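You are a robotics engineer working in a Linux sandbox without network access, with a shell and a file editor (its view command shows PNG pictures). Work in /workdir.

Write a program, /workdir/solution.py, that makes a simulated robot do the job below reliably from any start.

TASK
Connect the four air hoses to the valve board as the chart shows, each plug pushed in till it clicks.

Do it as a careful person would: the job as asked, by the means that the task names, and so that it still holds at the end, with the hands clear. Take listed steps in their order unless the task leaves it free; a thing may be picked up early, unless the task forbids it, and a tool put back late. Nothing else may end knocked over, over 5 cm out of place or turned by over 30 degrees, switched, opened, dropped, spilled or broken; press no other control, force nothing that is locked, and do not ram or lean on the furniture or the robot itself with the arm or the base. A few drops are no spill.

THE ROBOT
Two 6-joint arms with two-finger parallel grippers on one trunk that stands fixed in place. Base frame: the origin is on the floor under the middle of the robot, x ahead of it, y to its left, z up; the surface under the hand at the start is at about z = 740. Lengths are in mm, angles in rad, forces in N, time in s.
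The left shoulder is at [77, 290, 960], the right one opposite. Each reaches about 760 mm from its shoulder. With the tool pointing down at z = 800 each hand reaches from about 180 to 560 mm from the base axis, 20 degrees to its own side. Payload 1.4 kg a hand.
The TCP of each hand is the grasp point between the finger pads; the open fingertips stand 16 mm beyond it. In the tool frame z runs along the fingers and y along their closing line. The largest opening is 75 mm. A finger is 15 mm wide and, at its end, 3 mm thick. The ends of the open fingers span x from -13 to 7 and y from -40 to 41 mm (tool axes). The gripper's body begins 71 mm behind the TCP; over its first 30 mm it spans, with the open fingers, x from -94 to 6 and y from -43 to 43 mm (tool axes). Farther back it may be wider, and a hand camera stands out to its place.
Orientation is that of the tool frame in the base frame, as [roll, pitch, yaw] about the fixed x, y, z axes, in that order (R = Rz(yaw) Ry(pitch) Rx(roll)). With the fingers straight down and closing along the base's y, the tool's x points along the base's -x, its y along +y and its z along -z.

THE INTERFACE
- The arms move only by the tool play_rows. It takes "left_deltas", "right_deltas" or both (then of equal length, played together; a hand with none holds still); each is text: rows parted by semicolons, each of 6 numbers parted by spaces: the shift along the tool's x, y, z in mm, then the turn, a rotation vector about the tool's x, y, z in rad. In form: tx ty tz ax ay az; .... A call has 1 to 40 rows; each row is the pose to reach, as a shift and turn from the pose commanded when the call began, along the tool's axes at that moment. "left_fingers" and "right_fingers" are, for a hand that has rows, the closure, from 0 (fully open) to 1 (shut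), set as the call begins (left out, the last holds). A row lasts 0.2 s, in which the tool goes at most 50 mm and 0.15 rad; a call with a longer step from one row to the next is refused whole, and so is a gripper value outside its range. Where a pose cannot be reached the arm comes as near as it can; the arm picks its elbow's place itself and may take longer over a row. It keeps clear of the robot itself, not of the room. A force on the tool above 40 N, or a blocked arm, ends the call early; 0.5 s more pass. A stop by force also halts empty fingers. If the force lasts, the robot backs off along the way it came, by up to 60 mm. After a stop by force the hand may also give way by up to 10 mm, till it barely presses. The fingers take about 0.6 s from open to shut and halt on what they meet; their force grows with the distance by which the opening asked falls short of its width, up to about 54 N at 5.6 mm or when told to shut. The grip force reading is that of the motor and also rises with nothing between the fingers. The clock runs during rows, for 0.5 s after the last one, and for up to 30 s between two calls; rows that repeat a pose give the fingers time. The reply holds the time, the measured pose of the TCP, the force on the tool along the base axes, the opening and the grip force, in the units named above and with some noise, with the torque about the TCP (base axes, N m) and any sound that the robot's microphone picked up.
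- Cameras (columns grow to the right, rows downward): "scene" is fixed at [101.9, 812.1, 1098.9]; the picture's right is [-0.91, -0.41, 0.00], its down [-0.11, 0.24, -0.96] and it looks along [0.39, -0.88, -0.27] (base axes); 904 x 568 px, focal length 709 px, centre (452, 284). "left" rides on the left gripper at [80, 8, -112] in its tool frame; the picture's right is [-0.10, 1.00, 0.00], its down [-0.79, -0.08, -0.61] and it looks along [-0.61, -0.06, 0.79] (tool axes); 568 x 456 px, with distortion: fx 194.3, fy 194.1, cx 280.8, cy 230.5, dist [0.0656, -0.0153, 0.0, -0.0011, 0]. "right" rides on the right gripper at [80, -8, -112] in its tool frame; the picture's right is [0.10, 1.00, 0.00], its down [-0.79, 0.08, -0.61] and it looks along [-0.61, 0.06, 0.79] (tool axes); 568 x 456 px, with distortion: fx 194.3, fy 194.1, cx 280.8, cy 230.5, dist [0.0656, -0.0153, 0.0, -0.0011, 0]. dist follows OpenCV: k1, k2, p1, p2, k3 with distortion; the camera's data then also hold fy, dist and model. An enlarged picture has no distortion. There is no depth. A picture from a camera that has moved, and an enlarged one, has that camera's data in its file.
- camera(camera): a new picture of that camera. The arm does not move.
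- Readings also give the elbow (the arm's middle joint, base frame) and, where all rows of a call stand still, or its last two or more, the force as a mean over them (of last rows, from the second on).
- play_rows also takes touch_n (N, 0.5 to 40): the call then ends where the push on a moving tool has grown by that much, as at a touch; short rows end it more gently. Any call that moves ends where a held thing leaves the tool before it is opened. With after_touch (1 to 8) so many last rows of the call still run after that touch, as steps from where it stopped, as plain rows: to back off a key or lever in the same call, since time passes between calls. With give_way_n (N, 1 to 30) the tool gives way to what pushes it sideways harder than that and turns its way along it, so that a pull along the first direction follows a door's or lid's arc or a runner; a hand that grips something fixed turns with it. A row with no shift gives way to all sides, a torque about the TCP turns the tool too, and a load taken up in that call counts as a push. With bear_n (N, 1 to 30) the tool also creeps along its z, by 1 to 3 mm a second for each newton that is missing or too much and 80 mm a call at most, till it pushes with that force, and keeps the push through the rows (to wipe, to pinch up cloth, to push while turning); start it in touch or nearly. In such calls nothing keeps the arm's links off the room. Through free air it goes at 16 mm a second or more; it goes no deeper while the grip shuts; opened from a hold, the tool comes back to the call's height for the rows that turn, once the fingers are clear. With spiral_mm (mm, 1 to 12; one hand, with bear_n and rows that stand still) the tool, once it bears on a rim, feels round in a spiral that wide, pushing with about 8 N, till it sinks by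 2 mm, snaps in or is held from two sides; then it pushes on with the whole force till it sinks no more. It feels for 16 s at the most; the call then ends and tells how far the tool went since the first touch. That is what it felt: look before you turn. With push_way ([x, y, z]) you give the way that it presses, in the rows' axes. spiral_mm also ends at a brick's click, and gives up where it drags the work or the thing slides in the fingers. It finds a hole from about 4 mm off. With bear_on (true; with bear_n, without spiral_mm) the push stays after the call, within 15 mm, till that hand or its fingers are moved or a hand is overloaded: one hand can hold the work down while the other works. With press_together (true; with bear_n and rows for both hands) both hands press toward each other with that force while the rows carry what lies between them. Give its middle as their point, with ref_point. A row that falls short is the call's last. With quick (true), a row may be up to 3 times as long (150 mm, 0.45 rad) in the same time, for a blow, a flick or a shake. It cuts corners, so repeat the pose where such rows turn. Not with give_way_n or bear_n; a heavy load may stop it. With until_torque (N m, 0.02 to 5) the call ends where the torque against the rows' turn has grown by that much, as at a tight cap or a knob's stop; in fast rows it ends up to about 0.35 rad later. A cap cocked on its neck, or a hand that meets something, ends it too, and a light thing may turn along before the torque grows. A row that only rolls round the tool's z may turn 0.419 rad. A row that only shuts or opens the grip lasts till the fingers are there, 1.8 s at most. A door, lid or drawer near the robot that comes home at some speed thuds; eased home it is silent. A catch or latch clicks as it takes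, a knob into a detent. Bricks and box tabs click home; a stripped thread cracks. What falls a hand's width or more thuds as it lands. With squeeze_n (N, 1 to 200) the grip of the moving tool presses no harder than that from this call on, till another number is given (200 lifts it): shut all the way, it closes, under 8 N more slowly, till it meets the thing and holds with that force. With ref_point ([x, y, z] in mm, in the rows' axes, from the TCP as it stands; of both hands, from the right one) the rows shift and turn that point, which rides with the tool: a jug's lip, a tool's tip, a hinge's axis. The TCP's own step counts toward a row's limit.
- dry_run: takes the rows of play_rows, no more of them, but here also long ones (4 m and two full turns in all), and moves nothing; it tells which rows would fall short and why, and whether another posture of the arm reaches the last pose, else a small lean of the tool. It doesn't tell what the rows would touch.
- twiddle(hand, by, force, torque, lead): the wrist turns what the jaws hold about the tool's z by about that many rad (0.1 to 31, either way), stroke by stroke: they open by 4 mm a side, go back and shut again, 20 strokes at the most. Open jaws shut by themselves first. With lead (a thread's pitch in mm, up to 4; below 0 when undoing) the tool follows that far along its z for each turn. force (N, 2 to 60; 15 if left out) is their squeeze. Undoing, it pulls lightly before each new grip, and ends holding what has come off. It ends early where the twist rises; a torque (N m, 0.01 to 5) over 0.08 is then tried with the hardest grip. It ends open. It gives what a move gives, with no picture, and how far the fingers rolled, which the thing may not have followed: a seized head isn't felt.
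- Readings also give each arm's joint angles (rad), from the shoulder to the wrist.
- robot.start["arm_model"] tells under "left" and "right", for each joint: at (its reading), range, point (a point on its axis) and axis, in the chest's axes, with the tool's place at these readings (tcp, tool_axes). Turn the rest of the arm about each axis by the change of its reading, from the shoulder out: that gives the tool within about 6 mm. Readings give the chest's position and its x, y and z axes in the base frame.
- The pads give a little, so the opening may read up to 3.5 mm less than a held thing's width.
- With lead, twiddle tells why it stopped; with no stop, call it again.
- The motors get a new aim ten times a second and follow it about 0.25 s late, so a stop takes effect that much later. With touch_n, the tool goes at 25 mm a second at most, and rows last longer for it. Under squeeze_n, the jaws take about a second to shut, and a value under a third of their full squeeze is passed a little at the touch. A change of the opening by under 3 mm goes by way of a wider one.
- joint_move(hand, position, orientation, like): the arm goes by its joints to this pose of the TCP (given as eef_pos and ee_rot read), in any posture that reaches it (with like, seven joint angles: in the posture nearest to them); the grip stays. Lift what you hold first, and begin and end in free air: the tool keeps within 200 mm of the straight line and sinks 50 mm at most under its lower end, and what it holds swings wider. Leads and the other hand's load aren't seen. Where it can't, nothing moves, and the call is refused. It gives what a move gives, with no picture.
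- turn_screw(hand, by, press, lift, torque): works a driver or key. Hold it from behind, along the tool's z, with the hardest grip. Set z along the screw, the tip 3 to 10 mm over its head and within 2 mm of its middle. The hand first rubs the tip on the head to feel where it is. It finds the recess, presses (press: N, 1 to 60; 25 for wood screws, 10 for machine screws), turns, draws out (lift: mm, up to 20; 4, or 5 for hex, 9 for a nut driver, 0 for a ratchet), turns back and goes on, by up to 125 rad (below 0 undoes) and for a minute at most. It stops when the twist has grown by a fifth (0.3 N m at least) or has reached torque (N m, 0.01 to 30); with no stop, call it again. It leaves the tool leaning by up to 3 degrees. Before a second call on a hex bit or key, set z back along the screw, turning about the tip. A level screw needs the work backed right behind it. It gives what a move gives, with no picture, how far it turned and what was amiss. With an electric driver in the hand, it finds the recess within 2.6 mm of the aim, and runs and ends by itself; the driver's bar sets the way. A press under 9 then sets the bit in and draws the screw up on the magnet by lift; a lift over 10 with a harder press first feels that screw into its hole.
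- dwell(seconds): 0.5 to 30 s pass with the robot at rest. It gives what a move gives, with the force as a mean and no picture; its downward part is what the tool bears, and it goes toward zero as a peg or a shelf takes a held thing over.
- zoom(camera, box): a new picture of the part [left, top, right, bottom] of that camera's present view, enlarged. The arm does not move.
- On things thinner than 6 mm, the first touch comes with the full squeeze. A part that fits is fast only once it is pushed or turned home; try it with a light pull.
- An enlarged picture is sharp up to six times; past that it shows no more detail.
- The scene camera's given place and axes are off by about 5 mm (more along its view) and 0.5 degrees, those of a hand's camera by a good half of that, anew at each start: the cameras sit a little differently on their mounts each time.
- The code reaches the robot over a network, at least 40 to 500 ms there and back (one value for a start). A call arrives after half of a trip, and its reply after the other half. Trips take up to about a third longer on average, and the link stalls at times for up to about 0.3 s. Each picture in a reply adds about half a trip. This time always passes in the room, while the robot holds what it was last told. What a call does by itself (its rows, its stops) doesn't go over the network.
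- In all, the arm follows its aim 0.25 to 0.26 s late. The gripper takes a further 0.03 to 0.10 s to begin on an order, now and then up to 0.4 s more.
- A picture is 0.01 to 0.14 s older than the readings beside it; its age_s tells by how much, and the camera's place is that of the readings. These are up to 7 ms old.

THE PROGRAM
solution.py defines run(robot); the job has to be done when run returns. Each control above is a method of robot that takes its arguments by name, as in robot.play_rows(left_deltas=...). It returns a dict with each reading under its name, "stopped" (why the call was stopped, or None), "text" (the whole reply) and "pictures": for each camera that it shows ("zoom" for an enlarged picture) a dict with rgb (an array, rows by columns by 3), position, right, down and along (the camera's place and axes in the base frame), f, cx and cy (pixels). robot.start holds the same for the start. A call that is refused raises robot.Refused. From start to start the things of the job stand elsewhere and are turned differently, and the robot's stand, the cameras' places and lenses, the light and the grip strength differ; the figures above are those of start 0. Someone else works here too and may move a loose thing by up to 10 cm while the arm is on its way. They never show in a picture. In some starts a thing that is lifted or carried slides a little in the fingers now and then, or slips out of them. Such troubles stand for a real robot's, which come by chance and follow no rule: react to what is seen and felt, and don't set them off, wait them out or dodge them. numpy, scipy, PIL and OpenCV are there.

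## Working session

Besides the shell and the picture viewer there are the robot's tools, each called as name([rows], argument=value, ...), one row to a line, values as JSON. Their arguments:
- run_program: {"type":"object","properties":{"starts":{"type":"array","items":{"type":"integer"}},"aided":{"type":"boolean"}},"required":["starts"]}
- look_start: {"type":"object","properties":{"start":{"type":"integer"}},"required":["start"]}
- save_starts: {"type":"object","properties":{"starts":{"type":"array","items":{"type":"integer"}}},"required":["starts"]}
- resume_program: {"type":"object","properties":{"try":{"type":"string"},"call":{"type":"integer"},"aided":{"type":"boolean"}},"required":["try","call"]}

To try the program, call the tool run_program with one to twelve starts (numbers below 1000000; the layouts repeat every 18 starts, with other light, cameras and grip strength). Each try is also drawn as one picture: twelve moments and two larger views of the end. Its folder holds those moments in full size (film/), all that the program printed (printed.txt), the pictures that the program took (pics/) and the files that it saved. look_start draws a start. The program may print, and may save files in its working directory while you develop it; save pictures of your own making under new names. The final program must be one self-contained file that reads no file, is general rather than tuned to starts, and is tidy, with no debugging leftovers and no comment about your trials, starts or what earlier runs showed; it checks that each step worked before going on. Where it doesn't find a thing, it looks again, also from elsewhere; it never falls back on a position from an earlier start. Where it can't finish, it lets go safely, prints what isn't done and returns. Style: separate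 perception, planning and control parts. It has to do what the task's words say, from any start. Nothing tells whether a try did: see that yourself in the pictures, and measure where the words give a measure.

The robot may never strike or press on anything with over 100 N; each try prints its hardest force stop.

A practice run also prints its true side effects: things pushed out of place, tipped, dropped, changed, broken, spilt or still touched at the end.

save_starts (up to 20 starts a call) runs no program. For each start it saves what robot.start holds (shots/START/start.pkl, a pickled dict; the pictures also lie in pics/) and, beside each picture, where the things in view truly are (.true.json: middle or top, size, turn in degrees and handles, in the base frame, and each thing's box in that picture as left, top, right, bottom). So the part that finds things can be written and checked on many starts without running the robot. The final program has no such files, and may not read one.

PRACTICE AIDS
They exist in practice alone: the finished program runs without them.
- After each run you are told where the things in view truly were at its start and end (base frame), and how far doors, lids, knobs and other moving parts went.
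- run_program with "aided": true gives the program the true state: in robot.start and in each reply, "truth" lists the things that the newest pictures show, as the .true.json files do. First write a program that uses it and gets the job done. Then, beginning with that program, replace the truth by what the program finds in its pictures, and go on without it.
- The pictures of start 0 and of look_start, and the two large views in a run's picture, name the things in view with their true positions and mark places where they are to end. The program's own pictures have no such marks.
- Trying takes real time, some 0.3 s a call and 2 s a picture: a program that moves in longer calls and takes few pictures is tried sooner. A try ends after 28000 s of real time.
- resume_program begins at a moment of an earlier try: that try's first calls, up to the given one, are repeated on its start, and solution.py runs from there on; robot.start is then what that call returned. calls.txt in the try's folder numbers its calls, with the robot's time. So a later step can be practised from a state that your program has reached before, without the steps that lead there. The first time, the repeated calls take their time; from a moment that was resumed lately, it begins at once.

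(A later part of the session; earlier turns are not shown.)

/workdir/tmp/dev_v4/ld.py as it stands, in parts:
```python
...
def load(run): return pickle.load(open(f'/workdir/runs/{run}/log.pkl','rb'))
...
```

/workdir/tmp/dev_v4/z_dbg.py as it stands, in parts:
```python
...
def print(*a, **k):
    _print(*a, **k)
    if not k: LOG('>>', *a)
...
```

View /workdir/tmp/m.png

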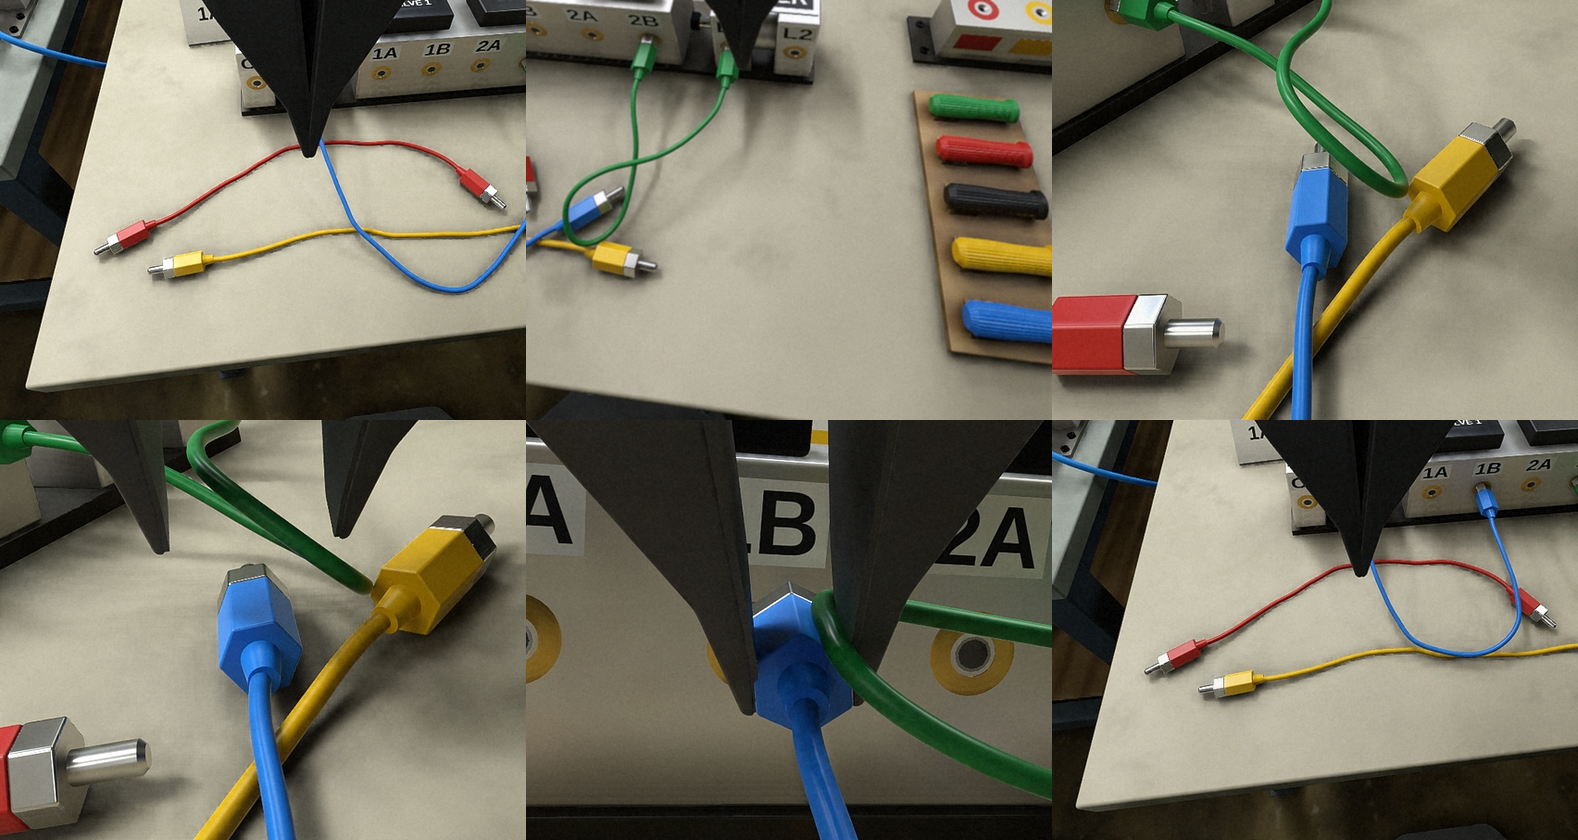

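```bash
cd /workdir/dev; python3 st.py ../runs/026_start51 ../runs/026_start53 ../runs/026_start48 | cut -c1-240; python3 - <<'E'
import pickle
L=pickle.load(open('../runs/026_start78/log.pkl','rb'))
last={}
for i,l in enumerate(L):
    for o in l[2].get('truth',[]):
        if 'plug' in o['name'] and o['centre'][0]>455 and o['centre'][2]>780:
            k=o['name']; c=tuple(o['centre'])
            if last.get(k)!=c and i<620: print(i,k,c); last[k]=c
E
```

```text
== ../runs/026_start51
  50 l blue   S  -90.   83. >-99,175   c -7.7 [15 0 0 g15 c0.0] gap1.9 
  73 l blue   S -106.  173. >-109,223  c -9.0 [15 0 0 g15 c0.0] gap2.2 
  96 l yellow P -140.  218. >-140,255  c -1.9 [15 10 180 g22 c1.9] gap15.2 
 119 l blue   P -116.  255. >-120,310  c -9.8 [15 -10 0 g26 c0.4] gap15.2 
 142 l green  P  -85.  304. >2B        c  7.9 [38 0 0 g26 c0.0] gap15.5 H.66 r snap P13.2
 178 r green  P  -44.  -54. >L1        c  1.3 [43 0 8 g29 c1.5] gap0.0  !!the fingers have no proper hold on the green hose.
 199 r green  P  -35.  -35. >L1        c  2.1 [43 0 0 g26 c1.8] gap15.5 H.74 rr snap P12.8
 235 l red    P -174.  158. >-190,255  c -6.2 [15 10 180 g26 c0.4] gap14.8 
 257 l blue   P -125.  245. >-110,310  c -2.5 [15 0 0 g26 c0.0] gap15.5 
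 279 l blue   P -112.  302. >C2        c  9.5 [38 0 0 g26 c0.0] gap15.5 H.67 r snap P8.3
 314 l yellow S -148.  -38. >-180,-17  c 10.8 [15 0 180 g15 c0.0] gap1.9 
 338 l blue   P -138.  -88. >1A        c  1.4 [38 0 8 g29 c1.5] gap15.5 H.51 rrrrr {heard: pop}r P16.4 P16.5 P16.6 P16.4H.65 r P10.6 snap P12.3
 402 l green  P  -50.  -61. >2B        c  6.4 [38 -8 0 g26 c3.6] gap15.5 H.60 rrrrr snap P13.2
 447 l yellow P -152.  272. >-150,310  c -4.2 [15 0 0 g26 c0.0] gap15.5 
 469 l yellow P -184.  -27. >2A        c  5.5 [38 0 0 g26 c2.5] gap15.5 H.63 rrrr P8.8 P9.2 {stopped in row 9 (left hand): the force on the tool passed i} P10.5 P10.3H.65 rrr P9.4 P9.5 P9.8 P9.3H.66 rr P10.3 snap P11.1
 552 r yellow P -164.  229. >L2        c  0.0 [38 8 0 g26 c0.3] gap15.2 H.72 r snap P12.6
 586 l red    P -194.  251. >-190,310  c -5.6 [15 0 0 g26 c0.0] gap15.9 
 610 l red    P -202.  -30. >1B        c  0.0 [38 0 0 g26 c0.0] gap15.5 H.66 r snap P12.2
 646 l red    P -194.  272. >C1        c  1.4 [33 8 -16 g32 c1.4] gap13.7 H.74 r snap P12.4
== ../runs/026_start53
  46 r green  P  -49. -164. >L1        c  2.0 [33 0 16 g32 c1.1] gap15.5 H.74 r snap P12.6
  82 l green  P  -51.  131. >2B        c  0.0 [38 0 0 g26 c0.0] gap15.5 H.71 r snap P12.5
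 118 l yellow P  -82.  199. >-120,255  c -6.3 [15 0 0 g26 c0.0] gap15.8 
 141 l blue   P  -76.   96. >-70,160   c -3.9 [15 0 0 g26 c0.0] gap15.8 
 164 l blue   P  -80.  158. >-80,235   c -3.7 [15 0 0 g26 c0.0] gap15.8 
 187 l blue   P  -85.  233. >-80,310   c -4.9 [15 0 0 g26 c0.0] gap15.8 
 210 l blue   P  -87.  -30. >1A        c  3.3 [38 -8 -8 g29 c0.5] gap14.9 H.72 r snap P10.
 246 l blue   P  -92.  339. >C2        c  0.0 [38 0 0 g26 c0.0] gap15.5 H.64 r snap P12.6
 279 l yellow P -128.  250. >-110,310  c -5.6 [15 0 0 g26 c0.0] gap15.8 
 301 l yellow P -111.  -32. >2A        c  5.0 [38 0 0 g26 c0.0] gap15.5 H.65 r snap P12.9
 336 r yellow P -129.  242. >L2        c  0.2  !!the way to the yellow hose is barred.
 347 r yellow P -129.  242. >L2        c  1.7 [43 0 -16 g32 c3.6] gap15.8 H.72 r snap P12.6
 380 l red    P -159.  267. >-160,310  c -5.8 [15 10 0 g26 c0.4] gap15.3 
 402 l red    P -161.  -34. >1B        c  0.0 [38 0 0 g26 c0.0] gap15.5 H.70 r snap P12.3
 437 l red    P -164.  288. >C1        c  0.0 [38 0 0 g26 c0.0] gap15.5 H.67 r snap P12.5
== ../runs/026_start48
  46 r green  P  -49. -130. >L1        c  2.0 [38 0 24 g36 c2.0] gap15.7 H.70 r snap P12.7
  83 l red    P -192.  204. >-190,255  c  9.2 [15 0 0 g26 c0.0] gap15.7 
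 106 l yellow P  -93.  197. >-110,255  c  8.0 [15 0 0 g26 c0.0] gap15.7 
 129 l blue   S  -71.    2. >-74,197   c 11.5 [15 0 180 g15 c0.0] gap2.3 
 153 l yellow S -108.  186. >-146,192  c 11.1 [15 9 0 g15 c0.4] gap2.0 
 176 l blue   S  -80.  181. >-42,175   c 10.6 [15 0 0 g15 c0.0] gap4.3 
 199 l blue   S  -76.  185. >-113,194  c 11.6 [15 0 0 g15 c0.0] gap2.3 
 222 l green  P  -54.  142. >2B        c  0.0 [38 0 0 g26 c0.0] gap15.4 H.73 rrrrrrH.71 r snap P12.4
 281 l blue   P -112.  315. >-112,275  c-11.6 [15 0 180 g26 c0.0] gap15.4 
 304 l blue   P  -72.  -38. >1A        c  0.5 [38 -8 0 g26 c0.3] gap15.4 H.70 r snap P12.2
 339 l blue   P -118.  281. >C2        c  0.2 [38 0 0 g26 c0.0] gap15.4 H.70 r snap P11.6
 370 l yellow P -146.  235. >-150,310  c -4.9 [15 0 0 g26 c0.0] gap15.7 
 393 l yellow P -160.  -30. >2A        c  4.5 [38 0 0 g26 c1.8] gap15.4 H.68 r snap P9.5
 428 r yellow P -159.  236. >L2        c  1.2 [38 -8 8 g29 c2.3] gap15.4 H.70 r snap P12.5
 461 l red    P -191.  251. >-190,310  c -5.6 [15 0 0 g26 c0.0] gap15.7 
 484 l red    P -180.  -29. >1B        c  0.0 [38 0 0 g26 c0.0] gap15.4 H.70 r snap P12.5
 515 l red    P -190.  276. >C1        c  0.2 [38 0 -8 g29 c0.2] gap15.4 H.72 r snap P12.5
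148 green hose plug (460.0, -75.0, 786.0)
149 green hose plug (462.0, -75.0, 786.0)
150 green hose plug (466.0, -75.0, 786.0)
182 green hose plug (460.0, -144.0, 785.0)
182 green hose plug (466.0, -75.0, 786.0)
183 green hose plug (461.0, -144.0, 786.0)
183 green hose plug (466.0, -75.0, 786.0)
184 green hose plug (466.0, -144.0, 786.0)
184 green hose plug (466.0, -75.0, 786.0)
185 green hose plug (466.0, -144.0, 786.0)
185 green hose plug (466.0, -75.0, 786.0)
186 green hose plug (466.0, -144.0, 786.0)
186 green hose plug (466.0, -75.0, 786.0)
187 green hose plug (466.0, -144.0, 786.0)
187 green hose plug (466.0, -75.0, 786.0)
188 green hose plug (466.0, -144.0, 786.0)
188 green hose plug (466.0, -75.0, 786.0)
189 green hose plug (466.0, -144.0, 786.0)
189 green hose plug (466.0, -75.0, 786.0)
190 green hose plug (466.0, -144.0, 786.0)
190 green hose plug (466.0, -75.0, 786.0)
191 green hose plug (466.0, -144.0, 786.0)
191 green hose plug (466.0, -75.0, 786.0)
192 green hose plug (466.0, -144.0, 786.0)
192 green hose plug (466.0, -75.0, 786.0)
193 green hose plug (466.0, -144.0, 786.0)
193 green hose plug (466.0, -75.0, 786.0)
194 green hose plug (466.0, -144.0, 786.0)
194 green hose plug (466.0, -75.0, 786.0)
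195 green hose plug (466.0, -144.0, 786.0)
195 green hose plug (466.0, -75.0, 786.0)
196 green hose plug (466.0, -144.0, 786.0)
196 green hose plug (466.0, -75.0, 786.0)
197 green hose plug (466.0, -144.0, 786.0)
197 green hose plug (466.0, -75.0, 786.0)
198 green hose plug (466.0, -144.0, 786.0)
198 green hose plug (466.0, -75.0, 786.0)
199 green hose plug (466.0, -144.0, 786.0)
199 green hose plug (466.0, -75.0, 786.0)
200 green hose plug (466.0, -144.0, 786.0)
200 green hose plug (466.0, -75.0, 786.0)
201 green hose plug (466.0, -144.0, 786.0)
201 green hose plug (466.0, -75.0, 786.0)
202 green hose plug (466.0, -144.0, 786.0)
202 green hose plug (466.0, -75.0, 786.0)
203 green hose plug (466.0, -144.0, 786.0)
203 green hose plug (466.0, -75.0, 786.0)
204 green hose plug (466.0, -144.0, 786.0)
204 green hose plug (466.0, -75.0, 786.0)
205 green hose plug (466.0, -144.0, 786.0)
205 green hose plug (466.0, -75.0, 786.0)
206 green hose plug (466.0, -144.0, 786.0)
206 green hose plug (466.0, -75.0, 786.0)
207 green hose plug (466.0, -144.0, 786.0)
207 green hose plug (466.0, -75.0, 786.0)
208 green hose plug (466.0, -144.0, 786.0)
208 green hose plug (466.0, -75.0, 786.0)
209 green hose plug (466.0, -144.0, 786.0)
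209 green hose plug (466.0, -75.0, 786.0)
210 green hose plug (466.0, -144.0, 786.0)
210 green hose plug (466.0, -75.0, 786.0)
211 green hose plug (466.0, -144.0, 786.0)
211 green hose plug (466.0, -75.0, 786.0)
212 green hose plug (466.0, -144.0, 786.0)
212 green hose plug (466.0, -75.0, 786.0)
213 green hose plug (466.0, -144.0, 786.0)
213 green hose plug (466.0, -75.0, 786.0)
214 green hose plug (466.0, -144.0, 786.0)
214 green hose plug (466.0, -75.0, 786.0)
215 green hose plug (466.0, -144.0, 786.0)
215 green hose plug (466.0, -75.0, 786.0)
216 green hose plug (466.0, -144.0, 786.0)
216 green hose plug (466.0, -75.0, 786.0)
217 green hose plug (466.0, -144.0, 786.0)
217 green hose plug (466.0, -75.0, 786.0)
218 green hose plug (466.0, -144.0, 786.0)
218 green hose plug (466.0, -75.0, 786.0)
219 green hose plug (466.0, -144.0, 786.0)
219 green hose plug (466.0, -75.0, 786.0)
220 green hose plug (466.0, -144.0, 786.0)
220 green hose plug (466.0, -75.0, 786.0)
221 green hose plug (466.0, -144.0, 786.0)
221 green hose plug (466.0, -75.0, 786.0)
222 green hose plug (466.0, -144.0, 786.0)
222 green hose plug (466.0, -75.0, 786.0)
223 green hose plug (466.0, -144.0, 786.0)
223 green hose plug (466.0, -75.0, 786.0)
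224 green hose plug (466.0, -144.0, 786.0)
224 green hose plug (466.0, -75.0, 786.0)
225 green hose plug (466.0, -144.0, 786.0)
225 green hose plug (466.0, -75.0, 786.0)
226 green hose plug (466.0, -144.0, 786.0)
226 green hose plug (466.0, -75.0, 786.0)
227 green hose plug (466.0, -144.0, 786.0)
227 green hose plug (466.0, -75.0, 786.0)
228 green hose plug (466.0, -144.0, 786.0)
228 green hose plug (466.0, -75.0, 786.0)
229 green hose plug (466.0, -144.0, 786.0)
229 green hose plug (466.0, -75.0, 786.0)
230 green hose plug (466.0, -144.0, 786.0)
230 green hose plug (466.0, -75.0, 786.0)
231 green hose plug (466.0, -144.0, 786.0)
231 green hose plug (466.0, -75.0, 786.0)
232 green hose plug (466.0, -144.0, 786.0)
232 green hose plug (466.0, -75.0, 786.0)
233 green hose plug (466.0, -144.0, 786.0)
233 green hose plug (466.0, -75.0, 786.0)
234 green hose plug (466.0, -144.0, 786.0)
234 green hose plug (466.0, -75.0, 786.0)
235 green hose plug (466.0, -144.0, 786.0)
235 green hose plug (466.0, -75.0, 786.0)
236 green hose plug (466.0, -144.0, 786.0)
236 green hose plug (466.0, -75.0, 786.0)
237 green hose plug (466.0, -144.0, 786.0)
237 green hose plug (466.0, -75.0, 786.0)
238 green hose plug (466.0, -144.0, 786.0)
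238 green hose plug (466.0, -75.0, 786.0)
239 green hose plug (466.0, -144.0, 786.0)
239 green hose plug (466.0, -75.0, 786.0)
240 green hose plug (466.0, -144.0, 786.0)
240 green hose plug (466.0, -75.0, 786.0)
241 green hose plug (466.0, -144.0, 786.0)
241 green hose plug (466.0, -75.0, 786.0)
242 green hose plug (466.0, -144.0, 786.0)
242 green hose plug (466.0, -75.0, 786.0)
243 green hose plug (466.0, -144.0, 786.0)
243 green hose plug (466.0, -75.0, 786.0)
244 green hose plug (466.0, -144.0, 786.0)
244 green hose plug (466.0, -75.0, 786.0)
245 green hose plug (466.0, -144.0, 786.0)
245 green hose plug (466.0, -75.0, 786.0)
246 green hose plug (466.0, -144.0, 786.0)
246 green hose plug (466.0, -75.0, 786.0)
247 green hose plug (466.0, -144.0, 786.0)
247 green hose plug (466.0, -75.0, 786.0)
248 green hose plug (466.0, -144.0, 786.0)
248 green hose plug (466.0, -75.0, 786.0)
249 green hose plug (466.0, -144.0, 786.0)
249 green hose plug (466.0, -75.0, 786.0)
250 green hose plug (466.0, -144.0, 786.0)
250 green hose plug (466.0, -75.0, 786.0)
251 green hose plug (466.0, -144.0, 786.0)
251 green hose plug (466.0, -75.0, 786.0)
252 green hose plug (466.0, -144.0, 786.0)
252 green hose plug (466.0, -75.0, 786.0)
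253 green hose plug (466.0, -144.0, 786.0)
253 green hose plug (466.0, -75.0, 786.0)
254 green hose plug (466.0, -144.0, 786.0)
254 green hose plug (466.0, -75.0, 786.0)
255 green hose plug (466.0, -144.0, 786.0)
255 green hose plug (466.0, -75.0, 786.0)
256 green hose plug (466.0, -144.0, 786.0)
256 green hose plug (466.0, -75.0, 786.0)
257 green hose plug (466.0, -144.0, 786.0)
257 green hose plug (466.0, -75.0, 786.0)
258 green hose plug (466.0, -144.0, 786.0)
258 green hose plug (466.0, -75.0, 786.0)
259 green hose plug (466.0, -144.0, 786.0)
259 green hose plug (466.0, -75.0, 786.0)
260 green hose plug (466.0, -144.0, 786.0)
260 green hose plug (466.0, -75.0, 786.0)
261 green hose plug (466.0, -144.0, 786.0)
261 green hose plug (466.0, -75.0, 786.0)
262 green hose plug (466.0, -144.0, 786.0)
262 green hose plug (466.0, -75.0, 786.0)
263 green hose plug (466.0, -144.0, 786.0)
263 green hose plug (466.0, -75.0, 786.0)
264 green hose plug (466.0, -144.0, 786.0)
264 green hose plug (466.0, -75.0, 786.0)
265 green hose plug (466.0, -144.0, 786.0)
265 green hose plug (466.0, -75.0, 786.0)
266 green hose plug (466.0, -144.0, 786.0)
266 green hose plug (466.0, -75.0, 786.0)
267 green hose plug (466.0, -144.0, 786.0)
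267 green hose plug (466.0, -75.0, 786.0)
268 green hose plug (466.0, -144.0, 786.0)
268 green hose plug (466.0, -75.0, 786.0)
269 green hose plug (466.0, -144.0, 786.0)
269 green hose plug (466.0, -75.0, 786.0)
270 green hose plug (466.0, -144.0, 786.0)
270 green hose plug (466.0, -75.0, 786.0)
271 green hose plug (466.0, -144.0, 786.0)
271 green hose plug (466.0, -75.0, 786.0)
272 green hose plug (466.0, -144.0, 786.0)
272 green hose plug (466.0, -75.0, 786.0)
273 green hose plug (466.0, -144.0, 786.0)
273 green hose plug (466.0, -75.0, 786.0)
274 green hose plug (466.0, -144.0, 786.0)
274 green hose plug (466.0, -75.0, 786.0)
275 green hose plug (466.0, -144.0, 786.0)
275 green hose plug (466.0, -75.0, 786.0)
276 green hose plug (466.0, -144.0, 786.0)
276 green hose plug (466.0, -75.0, 786.0)
277 green hose plug (466.0, -144.0, 786.0)
277 green hose plug (466.0, -75.0, 786.0)
278 green hose plug (466.0, -144.0, 786.0)
278 green hose plug (466.0, -75.0, 786.0)
279 green hose plug (466.0, -144.0, 786.0)
279 green hose plug (466.0, -75.0, 786.0)
280 blue hose plug (461.0, 144.0, 785.0)
280 green hose plug (466.0, -144.0, 786.0)
280 green hose plug (466.0, -75.0, 786.0)
281 blue hose plug (462.0, 144.0, 786.0)
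281 green hose plug (466.0, -144.0, 786.0)
281 green hose plug (466.0, -75.0, 786.0)
282 blue hose plug (466.0, 144.0, 786.0)
282 green hose plug (466.0, -144.0, 786.0)
282 green hose plug (466.0, -75.0, 786.0)
283 green hose plug (466.0, -144.0, 786.0)
283 green hose plug (466.0, -75.0, 786.0)
284 green hose plug (466.0, -144.0, 786.0)
284 green hose plug (466.0, -75.0, 786.0)
285 green hose plug (466.0, -144.0, 786.0)
285 green hose plug (466.0, -75.0, 786.0)
286 green hose plug (466.0, -144.0, 786.0)
286 green hose plug (466.0, -75.0, 786.0)
287 green hose plug (466.0, -144.0, 786.0)
287 green hose plug (466.0, -75.0, 786.0)
288 green hose plug (466.0, -144.0, 786.0)
288 green hose plug (466.0, -75.0, 786.0)
289 green hose plug (466.0, -144.0, 786.0)
289 green hose plug (466.0, -75.0, 786.0)
290 green hose plug (466.0, -144.0, 786.0)
290 green hose plug (466.0, -75.0, 786.0)
291 green hose plug (466.0, -144.0, 786.0)
291 green hose plug (466.0, -75.0, 786.0)
292 green hose plug (466.0, -144.0, 786.0)
292 green hose plug (466.0, -75.0, 786.0)
293 green hose plug (466.0, -144.0, 786.0)
293 green hose plug (466.0, -75.0, 786.0)
294 green hose plug (466.0, -144.0, 786.0)
294 green hose plug (466.0, -75.0, 786.0)
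295 green hose plug (466.0, -144.0, 786.0)
295 green hose plug (466.0, -75.0, 786.0)
296 green hose plug (466.0, -144.0, 786.0)
296 green hose plug (466.0, -75.0, 786.0)
297 green hose plug (466.0, -144.0, 786.0)
297 green hose plug (466.0, -75.0, 786.0)
298 green hose plug (466.0, -144.0, 786.0)
298 green hose plug (466.0, -75.0, 786.0)
299 green hose plug (466.0, -144.0, 786.0)
299 green hose plug (466.0, -75.0, 786.0)
300 green hose plug (466.0, -144.0, 786.0)
300 green hose plug (466.0, -75.0, 786.0)
301 green hose plug (466.0, -144.0, 786.0)
301 green hose plug (466.0, -75.0, 786.0)
302 green hose plug (466.0, -144.0, 786.0)
302 green hose plug (466.0, -75.0, 786.0)
< truncated lines 303-1184 >
...plug (466.0, -75.0, 786.0)
530 blue hose plug (466.0, 144.0, 786.0)
530 blue hose plug (467.0, 25.0, 786.0)
530 green hose plug (463.0, -144.0, 786.0)
530 green hose plug (466.0, -75.0, 786.0)
531 blue hose plug (466.0, 144.0, 786.0)
531 blue hose plug (467.0, 25.0, 786.0)
531 green hose plug (463.0, -144.0, 786.0)
531 green hose plug (466.0, -75.0, 786.0)
532 blue hose plug (466.0, 144.0, 786.0)
532 blue hose plug (467.0, 25.0, 786.0)
532 green hose plug (463.0, -144.0, 786.0)
532 green hose plug (466.0, -75.0, 786.0)
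533 blue hose plug (466.0, 144.0, 786.0)
533 blue hose plug (467.0, 25.0, 786.0)
533 green hose plug (463.0, -144.0, 786.0)
533 green hose plug (466.0, -75.0, 786.0)
534 blue hose plug (466.0, 144.0, 786.0)
534 blue hose plug (467.0, 25.0, 786.0)
534 green hose plug (463.0, -144.0, 786.0)
534 green hose plug (466.0, -75.0, 786.0)
535 blue hose plug (466.0, 144.0, 786.0)
535 blue hose plug (467.0, 25.0, 786.0)
535 green hose plug (463.0, -144.0, 786.0)
535 green hose plug (466.0, -75.0, 786.0)
536 blue hose plug (466.0, 144.0, 786.0)
536 blue hose plug (467.0, 25.0, 786.0)
536 green hose plug (463.0, -144.0, 786.0)
536 green hose plug (466.0, -75.0, 786.0)
537 blue hose plug (466.0, 144.0, 786.0)
537 blue hose plug (467.0, 25.0, 786.0)
537 green hose plug (463.0, -144.0, 786.0)
537 green hose plug (466.0, -75.0, 786.0)
538 blue hose plug (466.0, 144.0, 786.0)
538 blue hose plug (467.0, 25.0, 786.0)
538 green hose plug (463.0, -144.0, 786.0)
538 green hose plug (466.0, -75.0, 786.0)
539 blue hose plug (466.0, 144.0, 786.0)
539 blue hose plug (467.0, 25.0, 786.0)
539 green hose plug (463.0, -144.0, 786.0)
539 green hose plug (466.0, -75.0, 786.0)
540 blue hose plug (466.0, 144.0, 786.0)
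540 blue hose plug (467.0, 25.0, 786.0)
540 green hose plug (463.0, -144.0, 786.0)
540 green hose plug (466.0, -75.0, 786.0)
541 blue hose plug (466.0, 144.0, 786.0)
541 blue hose plug (467.0, 25.0, 786.0)
541 green hose plug (463.0, -144.0, 786.0)
541 green hose plug (466.0, -75.0, 786.0)
542 blue hose plug (466.0, 144.0, 786.0)
542 blue hose plug (467.0, 25.0, 786.0)
542 green hose plug (463.0, -144.0, 786.0)
542 green hose plug (466.0, -75.0, 786.0)
543 blue hose plug (466.0, 144.0, 786.0)
543 blue hose plug (467.0, 25.0, 786.0)
543 green hose plug (463.0, -144.0, 786.0)
543 green hose plug (466.0, -75.0, 786.0)
544 blue hose plug (466.0, 144.0, 786.0)
544 blue hose plug (467.0, 25.0, 786.0)
544 green hose plug (463.0, -144.0, 786.0)
544 green hose plug (466.0, -75.0, 786.0)
545 blue hose plug (466.0, 144.0, 786.0)
545 blue hose plug (467.0, 25.0, 786.0)
545 green hose plug (463.0, -144.0, 786.0)
545 green hose plug (466.0, -75.0, 786.0)
546 blue hose plug (466.0, 144.0, 786.0)
546 blue hose plug (467.0, 25.0, 786.0)
546 green hose plug (463.0, -144.0, 786.0)
546 green hose plug (466.0, -75.0, 786.0)
547 blue hose plug (466.0, 144.0, 786.0)
547 blue hose plug (467.0, 25.0, 786.0)
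547 green hose plug (463.0, -144.0, 786.0)
547 green hose plug (466.0, -75.0, 786.0)
548 blue hose plug (466.0, 144.0, 786.0)
548 blue hose plug (467.0, 25.0, 786.0)
548 green hose plug (463.0, -144.0, 786.0)
548 green hose plug (466.0, -75.0, 786.0)
549 blue hose plug (466.0, 144.0, 786.0)
549 blue hose plug (467.0, 25.0, 786.0)
549 green hose plug (463.0, -144.0, 786.0)
549 green hose plug (466.0, -75.0, 786.0)
550 blue hose plug (466.0, 144.0, 786.0)
550 blue hose plug (467.0, 25.0, 786.0)
550 green hose plug (463.0, -144.0, 786.0)
550 green hose plug (466.0, -75.0, 786.0)
551 blue hose plug (466.0, 144.0, 786.0)
551 blue hose plug (467.0, 25.0, 786.0)
551 green hose plug (463.0, -144.0, 786.0)
551 green hose plug (466.0, -75.0, 786.0)
552 blue hose plug (466.0, 144.0, 786.0)
552 blue hose plug (467.0, 25.0, 786.0)
552 green hose plug (463.0, -144.0, 786.0)
552 green hose plug (466.0, -75.0, 786.0)
553 blue hose plug (466.0, 144.0, 786.0)
553 blue hose plug (467.0, 25.0, 786.0)
553 green hose plug (463.0, -144.0, 786.0)
553 green hose plug (466.0, -75.0, 786.0)
554 blue hose plug (466.0, 144.0, 786.0)
554 blue hose plug (467.0, 25.0, 786.0)
554 green hose plug (463.0, -144.0, 786.0)
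554 green hose plug (466.0, -75.0, 786.0)
555 blue hose plug (466.0, 144.0, 786.0)
555 blue hose plug (467.0, 25.0, 786.0)
555 green hose plug (463.0, -144.0, 786.0)
555 green hose plug (466.0, -75.0, 786.0)
556 blue hose plug (466.0, 144.0, 786.0)
556 blue hose plug (467.0, 25.0, 786.0)
556 green hose plug (463.0, -144.0, 786.0)
556 green hose plug (466.0, -75.0, 786.0)
557 blue hose plug (466.0, 144.0, 786.0)
557 blue hose plug (467.0, 25.0, 786.0)
557 green hose plug (463.0, -144.0, 786.0)
557 green hose plug (466.0, -75.0, 786.0)
558 blue hose plug (466.0, 144.0, 786.0)
558 blue hose plug (467.0, 25.0, 786.0)
558 green hose plug (463.0, -144.0, 786.0)
558 green hose plug (466.0, -75.0, 786.0)
559 blue hose plug (466.0, 144.0, 786.0)
559 blue hose plug (467.0, 25.0, 786.0)
559 green hose plug (463.0, -144.0, 786.0)
559 green hose plug (466.0, -75.0, 786.0)
560 blue hose plug (466.0, 144.0, 786.0)
560 blue hose plug (467.0, 25.0, 786.0)
560 green hose plug (463.0, -144.0, 786.0)
560 green hose plug (466.0, -75.0, 786.0)
561 blue hose plug (466.0, 144.0, 786.0)
561 blue hose plug (467.0, 25.0, 786.0)
561 green hose plug (463.0, -144.0, 786.0)
561 green hose plug (466.0, -75.0, 786.0)
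562 blue hose plug (466.0, 144.0, 786.0)
562 blue hose plug (467.0, 25.0, 786.0)
562 green hose plug (463.0, -144.0, 786.0)
562 green hose plug (466.0, -75.0, 786.0)
563 blue hose plug (466.0, 144.0, 786.0)
563 blue hose plug (467.0, 25.0, 786.0)
563 green hose plug (463.0, -144.0, 786.0)
563 green hose plug (466.0, -75.0, 786.0)
564 blue hose plug (466.0, 144.0, 786.0)
564 blue hose plug (467.0, 25.0, 786.0)
564 green hose plug (463.0, -144.0, 786.0)
564 green hose plug (466.0, -75.0, 786.0)
565 blue hose plug (466.0, 144.0, 786.0)
565 blue hose plug (467.0, 25.0, 786.0)
565 green hose plug (463.0, -144.0, 786.0)
565 green hose plug (466.0, -75.0, 786.0)
566 blue hose plug (466.0, 144.0, 786.0)
566 blue hose plug (467.0, 25.0, 786.0)
566 green hose plug (463.0, -144.0, 786.0)
566 green hose plug (466.0, -75.0, 786.0)
567 blue hose plug (466.0, 144.0, 786.0)
567 blue hose plug (467.0, 25.0, 786.0)
567 green hose plug (463.0, -144.0, 786.0)
567 green hose plug (466.0, -75.0, 786.0)
568 blue hose plug (466.0, 144.0, 786.0)
568 blue hose plug (467.0, 25.0, 786.0)
568 green hose plug (463.0, -144.0, 786.0)
568 green hose plug (466.0, -75.0, 786.0)
569 blue hose plug (466.0, 144.0, 786.0)
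569 blue hose plug (467.0, 25.0, 786.0)
569 green hose plug (463.0, -144.0, 786.0)
569 green hose plug (466.0, -75.0, 786.0)
570 blue hose plug (466.0, 144.0, 786.0)
570 blue hose plug (467.0, 25.0, 786.0)
570 green hose plug (463.0, -144.0, 786.0)
570 green hose plug (466.0, -75.0, 786.0)
571 blue hose plug (466.0, 144.0, 786.0)
571 blue hose plug (467.0, 25.0, 786.0)
571 green hose plug (463.0, -144.0, 786.0)
571 green hose plug (466.0, -75.0, 786.0)
572 blue hose plug (466.0, 144.0, 786.0)
572 blue hose plug (467.0, 25.0, 786.0)
572 green hose plug (463.0, -144.0, 786.0)
572 green hose plug (466.0, -75.0, 786.0)
573 blue hose plug (466.0, 144.0, 786.0)
573 blue hose plug (467.0, 25.0, 786.0)
573 green hose plug (463.0, -144.0, 786.0)
573 green hose plug (466.0, -75.0, 786.0)
574 blue hose plug (466.0, 144.0, 786.0)
574 blue hose plug (467.0, 25.0, 786.0)
574 green hose plug (463.0, -144.0, 786.0)
574 green hose plug (466.0, -75.0, 786.0)
575 blue hose plug (466.0, 144.0, 786.0)
575 blue hose plug (467.0, 25.0, 786.0)
575 green hose plug (463.0, -144.0, 786.0)
575 green hose plug (466.0, -75.0, 786.0)
576 blue hose plug (466.0, 144.0, 786.0)
576 blue hose plug (467.0, 25.0, 786.0)
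576 green hose plug (463.0, -144.0, 786.0)
576 green hose plug (466.0, -75.0, 786.0)
577 blue hose plug (466.0, 144.0, 786.0)
577 blue hose plug (467.0, 25.0, 786.0)
577 green hose plug (463.0, -144.0, 786.0)
577 green hose plug (466.0, -75.0, 786.0)
578 blue hose plug (466.0, 144.0, 786.0)
578 blue hose plug (467.0, 25.0, 786.0)
578 green hose plug (463.0, -144.0, 786.0)
578 green hose plug (466.0, -75.0, 786.0)
579 blue hose plug (466.0, 144.0, 786.0)
579 blue hose plug (467.0, 25.0, 786.0)
579 green hose plug (463.0, -144.0, 786.0)
579 green hose plug (466.0, -75.0, 786.0)
580 blue hose plug (466.0, 144.0, 786.0)
580 blue hose plug (467.0, 25.0, 786.0)
580 green hose plug (463.0, -144.0, 786.0)
580 green hose plug (466.0, -75.0, 786.0)
581 blue hose plug (466.0, 144.0, 786.0)
581 blue hose plug (467.0, 25.0, 786.0)
581 green hose plug (463.0, -144.0, 786.0)
581 green hose plug (466.0, -75.0, 786.0)
582 blue hose plug (466.0, 144.0, 786.0)
582 blue hose plug (467.0, 25.0, 786.0)
582 green hose plug (463.0, -144.0, 786.0)
582 green hose plug (466.0, -75.0, 786.0)
583 blue hose plug (466.0, 144.0, 786.0)
583 blue hose plug (467.0, 25.0, 786.0)
583 green hose plug (463.0, -144.0, 786.0)
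583 green hose plug (466.0, -75.0, 786.0)
584 blue hose plug (466.0, 144.0, 786.0)
584 blue hose plug (467.0, 25.0, 786.0)
584 green hose plug (463.0, -144.0, 786.0)
584 green hose plug (466.0, -75.0, 786.0)
585 blue hose plug (466.0, 144.0, 786.0)
585 blue hose plug (467.0, 25.0, 786.0)
585 green hose plug (463.0, -144.0, 786.0)
585 green hose plug (466.0, -75.0, 786.0)
586 blue hose plug (466.0, 144.0, 786.0)
586 blue hose plug (467.0, 25.0, 786.0)
586 green hose plug (463.0, -144.0, 786.0)
586 green hose plug (466.0, -75.0, 786.0)
587 blue hose plug (466.0, 144.0, 786.0)
587 blue hose plug (467.0, 25.0, 786.0)
587 green hose plug (463.0, -144.0, 786.0)
587 green hose plug (466.0, -75.0, 786.0)
588 blue hose plug (466.0, 144.0, 786.0)
588 blue hose plug (467.0, 25.0, 786.0)
588 green hose plug (463.0, -144.0, 786.0)
588 green hose plug (466.0, -75.0, 786.0)
589 blue hose plug (466.0, 144.0, 786.0)
589 blue hose plug (467.0, 25.0, 786.0)
589 green hose plug (463.0, -144.0, 786.0)
589 green hose plug (466.0, -75.0, 786.0)
590 blue hose plug (466.0, 144.0, 786.0)
590 blue hose plug (467.0, 25.0, 786.0)
590 green hose plug (463.0, -144.0, 786.0)
590 green hose plug (466.0, -75.0, 786.0)
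591 blue hose plug (466.0, 144.0, 786.0)
591 blue hose plug (467.0, 25.0, 786.0)
591 green hose plug (463.0, -144.0, 786.0)
591 green hose plug (466.0, -75.0, 786.0)
592 blue hose plug (466.0, 144.0, 786.0)
592 blue hose plug (467.0, 25.0, 786.0)
592 green hose plug (463.0, -144.0, 786.0)
592 green hose plug (466.0, -75.0, 786.0)
593 blue hose plug (466.0, 144.0, 786.0)
593 blue hose plug (467.0, 25.0, 786.0)
593 green hose plug (463.0, -144.0, 786.0)
593 green hose plug (466.0, -75.0, 786.0)
594 blue hose plug (466.0, 144.0, 786.0)
594 blue hose plug (467.0, 25.0, 786.0)
594 green hose plug (463.0, -144.0, 786.0)
594 green hose plug (466.0, -75.0, 786.0)
595 blue hose plug (466.0, 144.0, 786.0)
595 blue hose plug (467.0, 25.0, 786.0)
595 green hose plug (463.0, -144.0, 786.0)
595 green hose plug (466.0, -75.0, 786.0)
596 blue hose plug (466.0, 144.0, 786.0)
596 blue hose plug (466.0, 25.0, 786.0)
596 green hose plug (463.0, -144.0, 786.0)
596 green hose plug (466.0, -75.0, 786.0)
597 blue hose plug (466.0, 144.0, 786.0)
597 blue hose plug (466.0, 25.0, 786.0)
597 green hose plug (463.0, -144.0, 786.0)
597 green hose plug (466.0, -75.0, 786.0)
598 blue hose plug (466.0, 144.0, 786.0)
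598 blue hose plug (466.0, 25.0, 785.0)
598 green hose plug (463.0, -144.0, 786.0)
598 green hose plug (466.0, -75.0, 786.0)
599 blue hose plug (466.0, 144.0, 786.0)
599 blue hose plug (466.0, 25.0, 785.0)
599 green hose plug (463.0, -144.0, 786.0)
599 green hose plug (466.0, -75.0, 786.0)
600 blue hose plug (466.0, 144.0, 786.0)
600 blue hose plug (466.0, 25.0, 785.0)
600 green hose plug (463.0, -144.0, 786.0)
600 green hose plug (466.0, -75.0, 786.0)
601 blue hose plug (466.0, 144.0, 786.0)
601 blue hose plug (466.0, 25.0, 786.0)
601 green hose plug (463.0, -144.0, 786.0)
601 green hose plug (466.0, -75.0, 786.0)
602 blue hose plug (466.0, 144.0, 786.0)
602 blue hose plug (466.0, 26.0, 786.0)
602 green hose plug (463.0, -144.0, 786.0)
602 green hose plug (466.0, -75.0, 786.0)
603 blue hose plug (466.0, 144.0, 786.0)
603 blue hose plug (466.0, 26.0, 786.0)
603 green hose plug (463.0, -144.0, 786.0)
603 green hose plug (466.0, -75.0, 786.0)
604 blue hose plug (466.0, 144.0, 786.0)
604 blue hose plug (466.0, 26.0, 786.0)
604 green hose plug (463.0, -144.0, 786.0)
604 green hose plug (466.0, -75.0, 786.0)
605 blue hose plug (466.0, 144.0, 786.0)
605 blue hose plug (466.0, 26.0, 786.0)
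605 green hose plug (463.0, -144.0, 786.0)
605 green hose plug (466.0, -75.0, 786.0)
606 blue hose plug (466.0, 144.0, 786.0)
606 blue hose plug (466.0, 26.0, 787.0)
606 green hose plug (463.0, -144.0, 786.0)
606 green hose plug (466.0, -75.0, 786.0)
607 blue hose plug (466.0, 144.0, 786.0)
607 blue hose plug (466.0, 26.0, 787.0)
607 green hose plug (463.0, -144.0, 786.0)
607 green hose plug (466.0, -75.0, 786.0)
608 blue hose plug (466.0, 144.0, 786.0)
608 blue hose plug (466.0, 26.0, 787.0)
608 green hose plug (463.0, -144.0, 786.0)
608 green hose plug (466.0, -75.0, 786.0)
609 blue hose plug (466.0, 144.0, 786.0)
609 blue hose plug (466.0, 26.0, 786.0)
609 green hose plug (463.0, -144.0, 786.0)
609 green hose plug (466.0, -75.0, 786.0)
610 blue hose plug (466.0, 144.0, 786.0)
610 blue hose plug (466.0, 26.0, 787.0)
610 green hose plug (463.0, -144.0, 786.0)
610 green hose plug (466.0, -75.0, 786.0)
611 blue hose plug (466.0, 144.0, 786.0)
611 blue hose plug (466.0, 26.0, 787.0)
611 green hose plug (463.0, -144.0, 786.0)
611 green hose plug (466.0, -75.0, 786.0)
612 blue hose plug (466.0, 144.0, 786.0)
612 blue hose plug (466.0, 25.0, 787.0)
612 green hose plug (463.0, -144.0, 786.0)
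612 green hose plug (466.0, -75.0, 786.0)
613 blue hose plug (466.0, 144.0, 786.0)
613 blue hose plug (466.0, 26.0, 786.0)
613 green hose plug (463.0, -144.0, 786.0)
613 green hose plug (466.0, -75.0, 786.0)
614 blue hose plug (466.0, 144.0, 786.0)
614 blue hose plug (466.0, 25.0, 787.0)
614 green hose plug (463.0, -144.0, 786.0)
614 green hose plug (466.0, -75.0, 786.0)
615 blue hose plug (466.0, 144.0, 786.0)
615 blue hose plug (466.0, 25.0, 786.0)
615 green hose plug (463.0, -144.0, 786.0)
615 green hose plug (466.0, -75.0, 786.0)
616 blue hose plug (466.0, 144.0, 786.0)
616 blue hose plug (466.0, 25.0, 787.0)
616 green hose plug (463.0, -144.0, 786.0)
616 green hose plug (466.0, -75.0, 786.0)
617 blue hose plug (466.0, 144.0, 786.0)
617 blue hose plug (466.0, 25.0, 787.0)
617 green hose plug (463.0, -144.0, 786.0)
617 green hose plug (466.0, -75.0, 786.0)
618 blue hose plug (466.0, 144.0, 786.0)
618 blue hose plug (466.0, 25.0, 787.0)
618 green hose plug (463.0, -144.0, 786.0)
618 green hose plug (466.0, -75.0, 786.0)
619 blue hose plug (466.0, 144.0, 786.0)
619 blue hose plug (466.0, 25.0, 787.0)
619 green hose plug (463.0, -144.0, 786.0)
619 green hose plug (466.0, -75.0, 786.0)
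```

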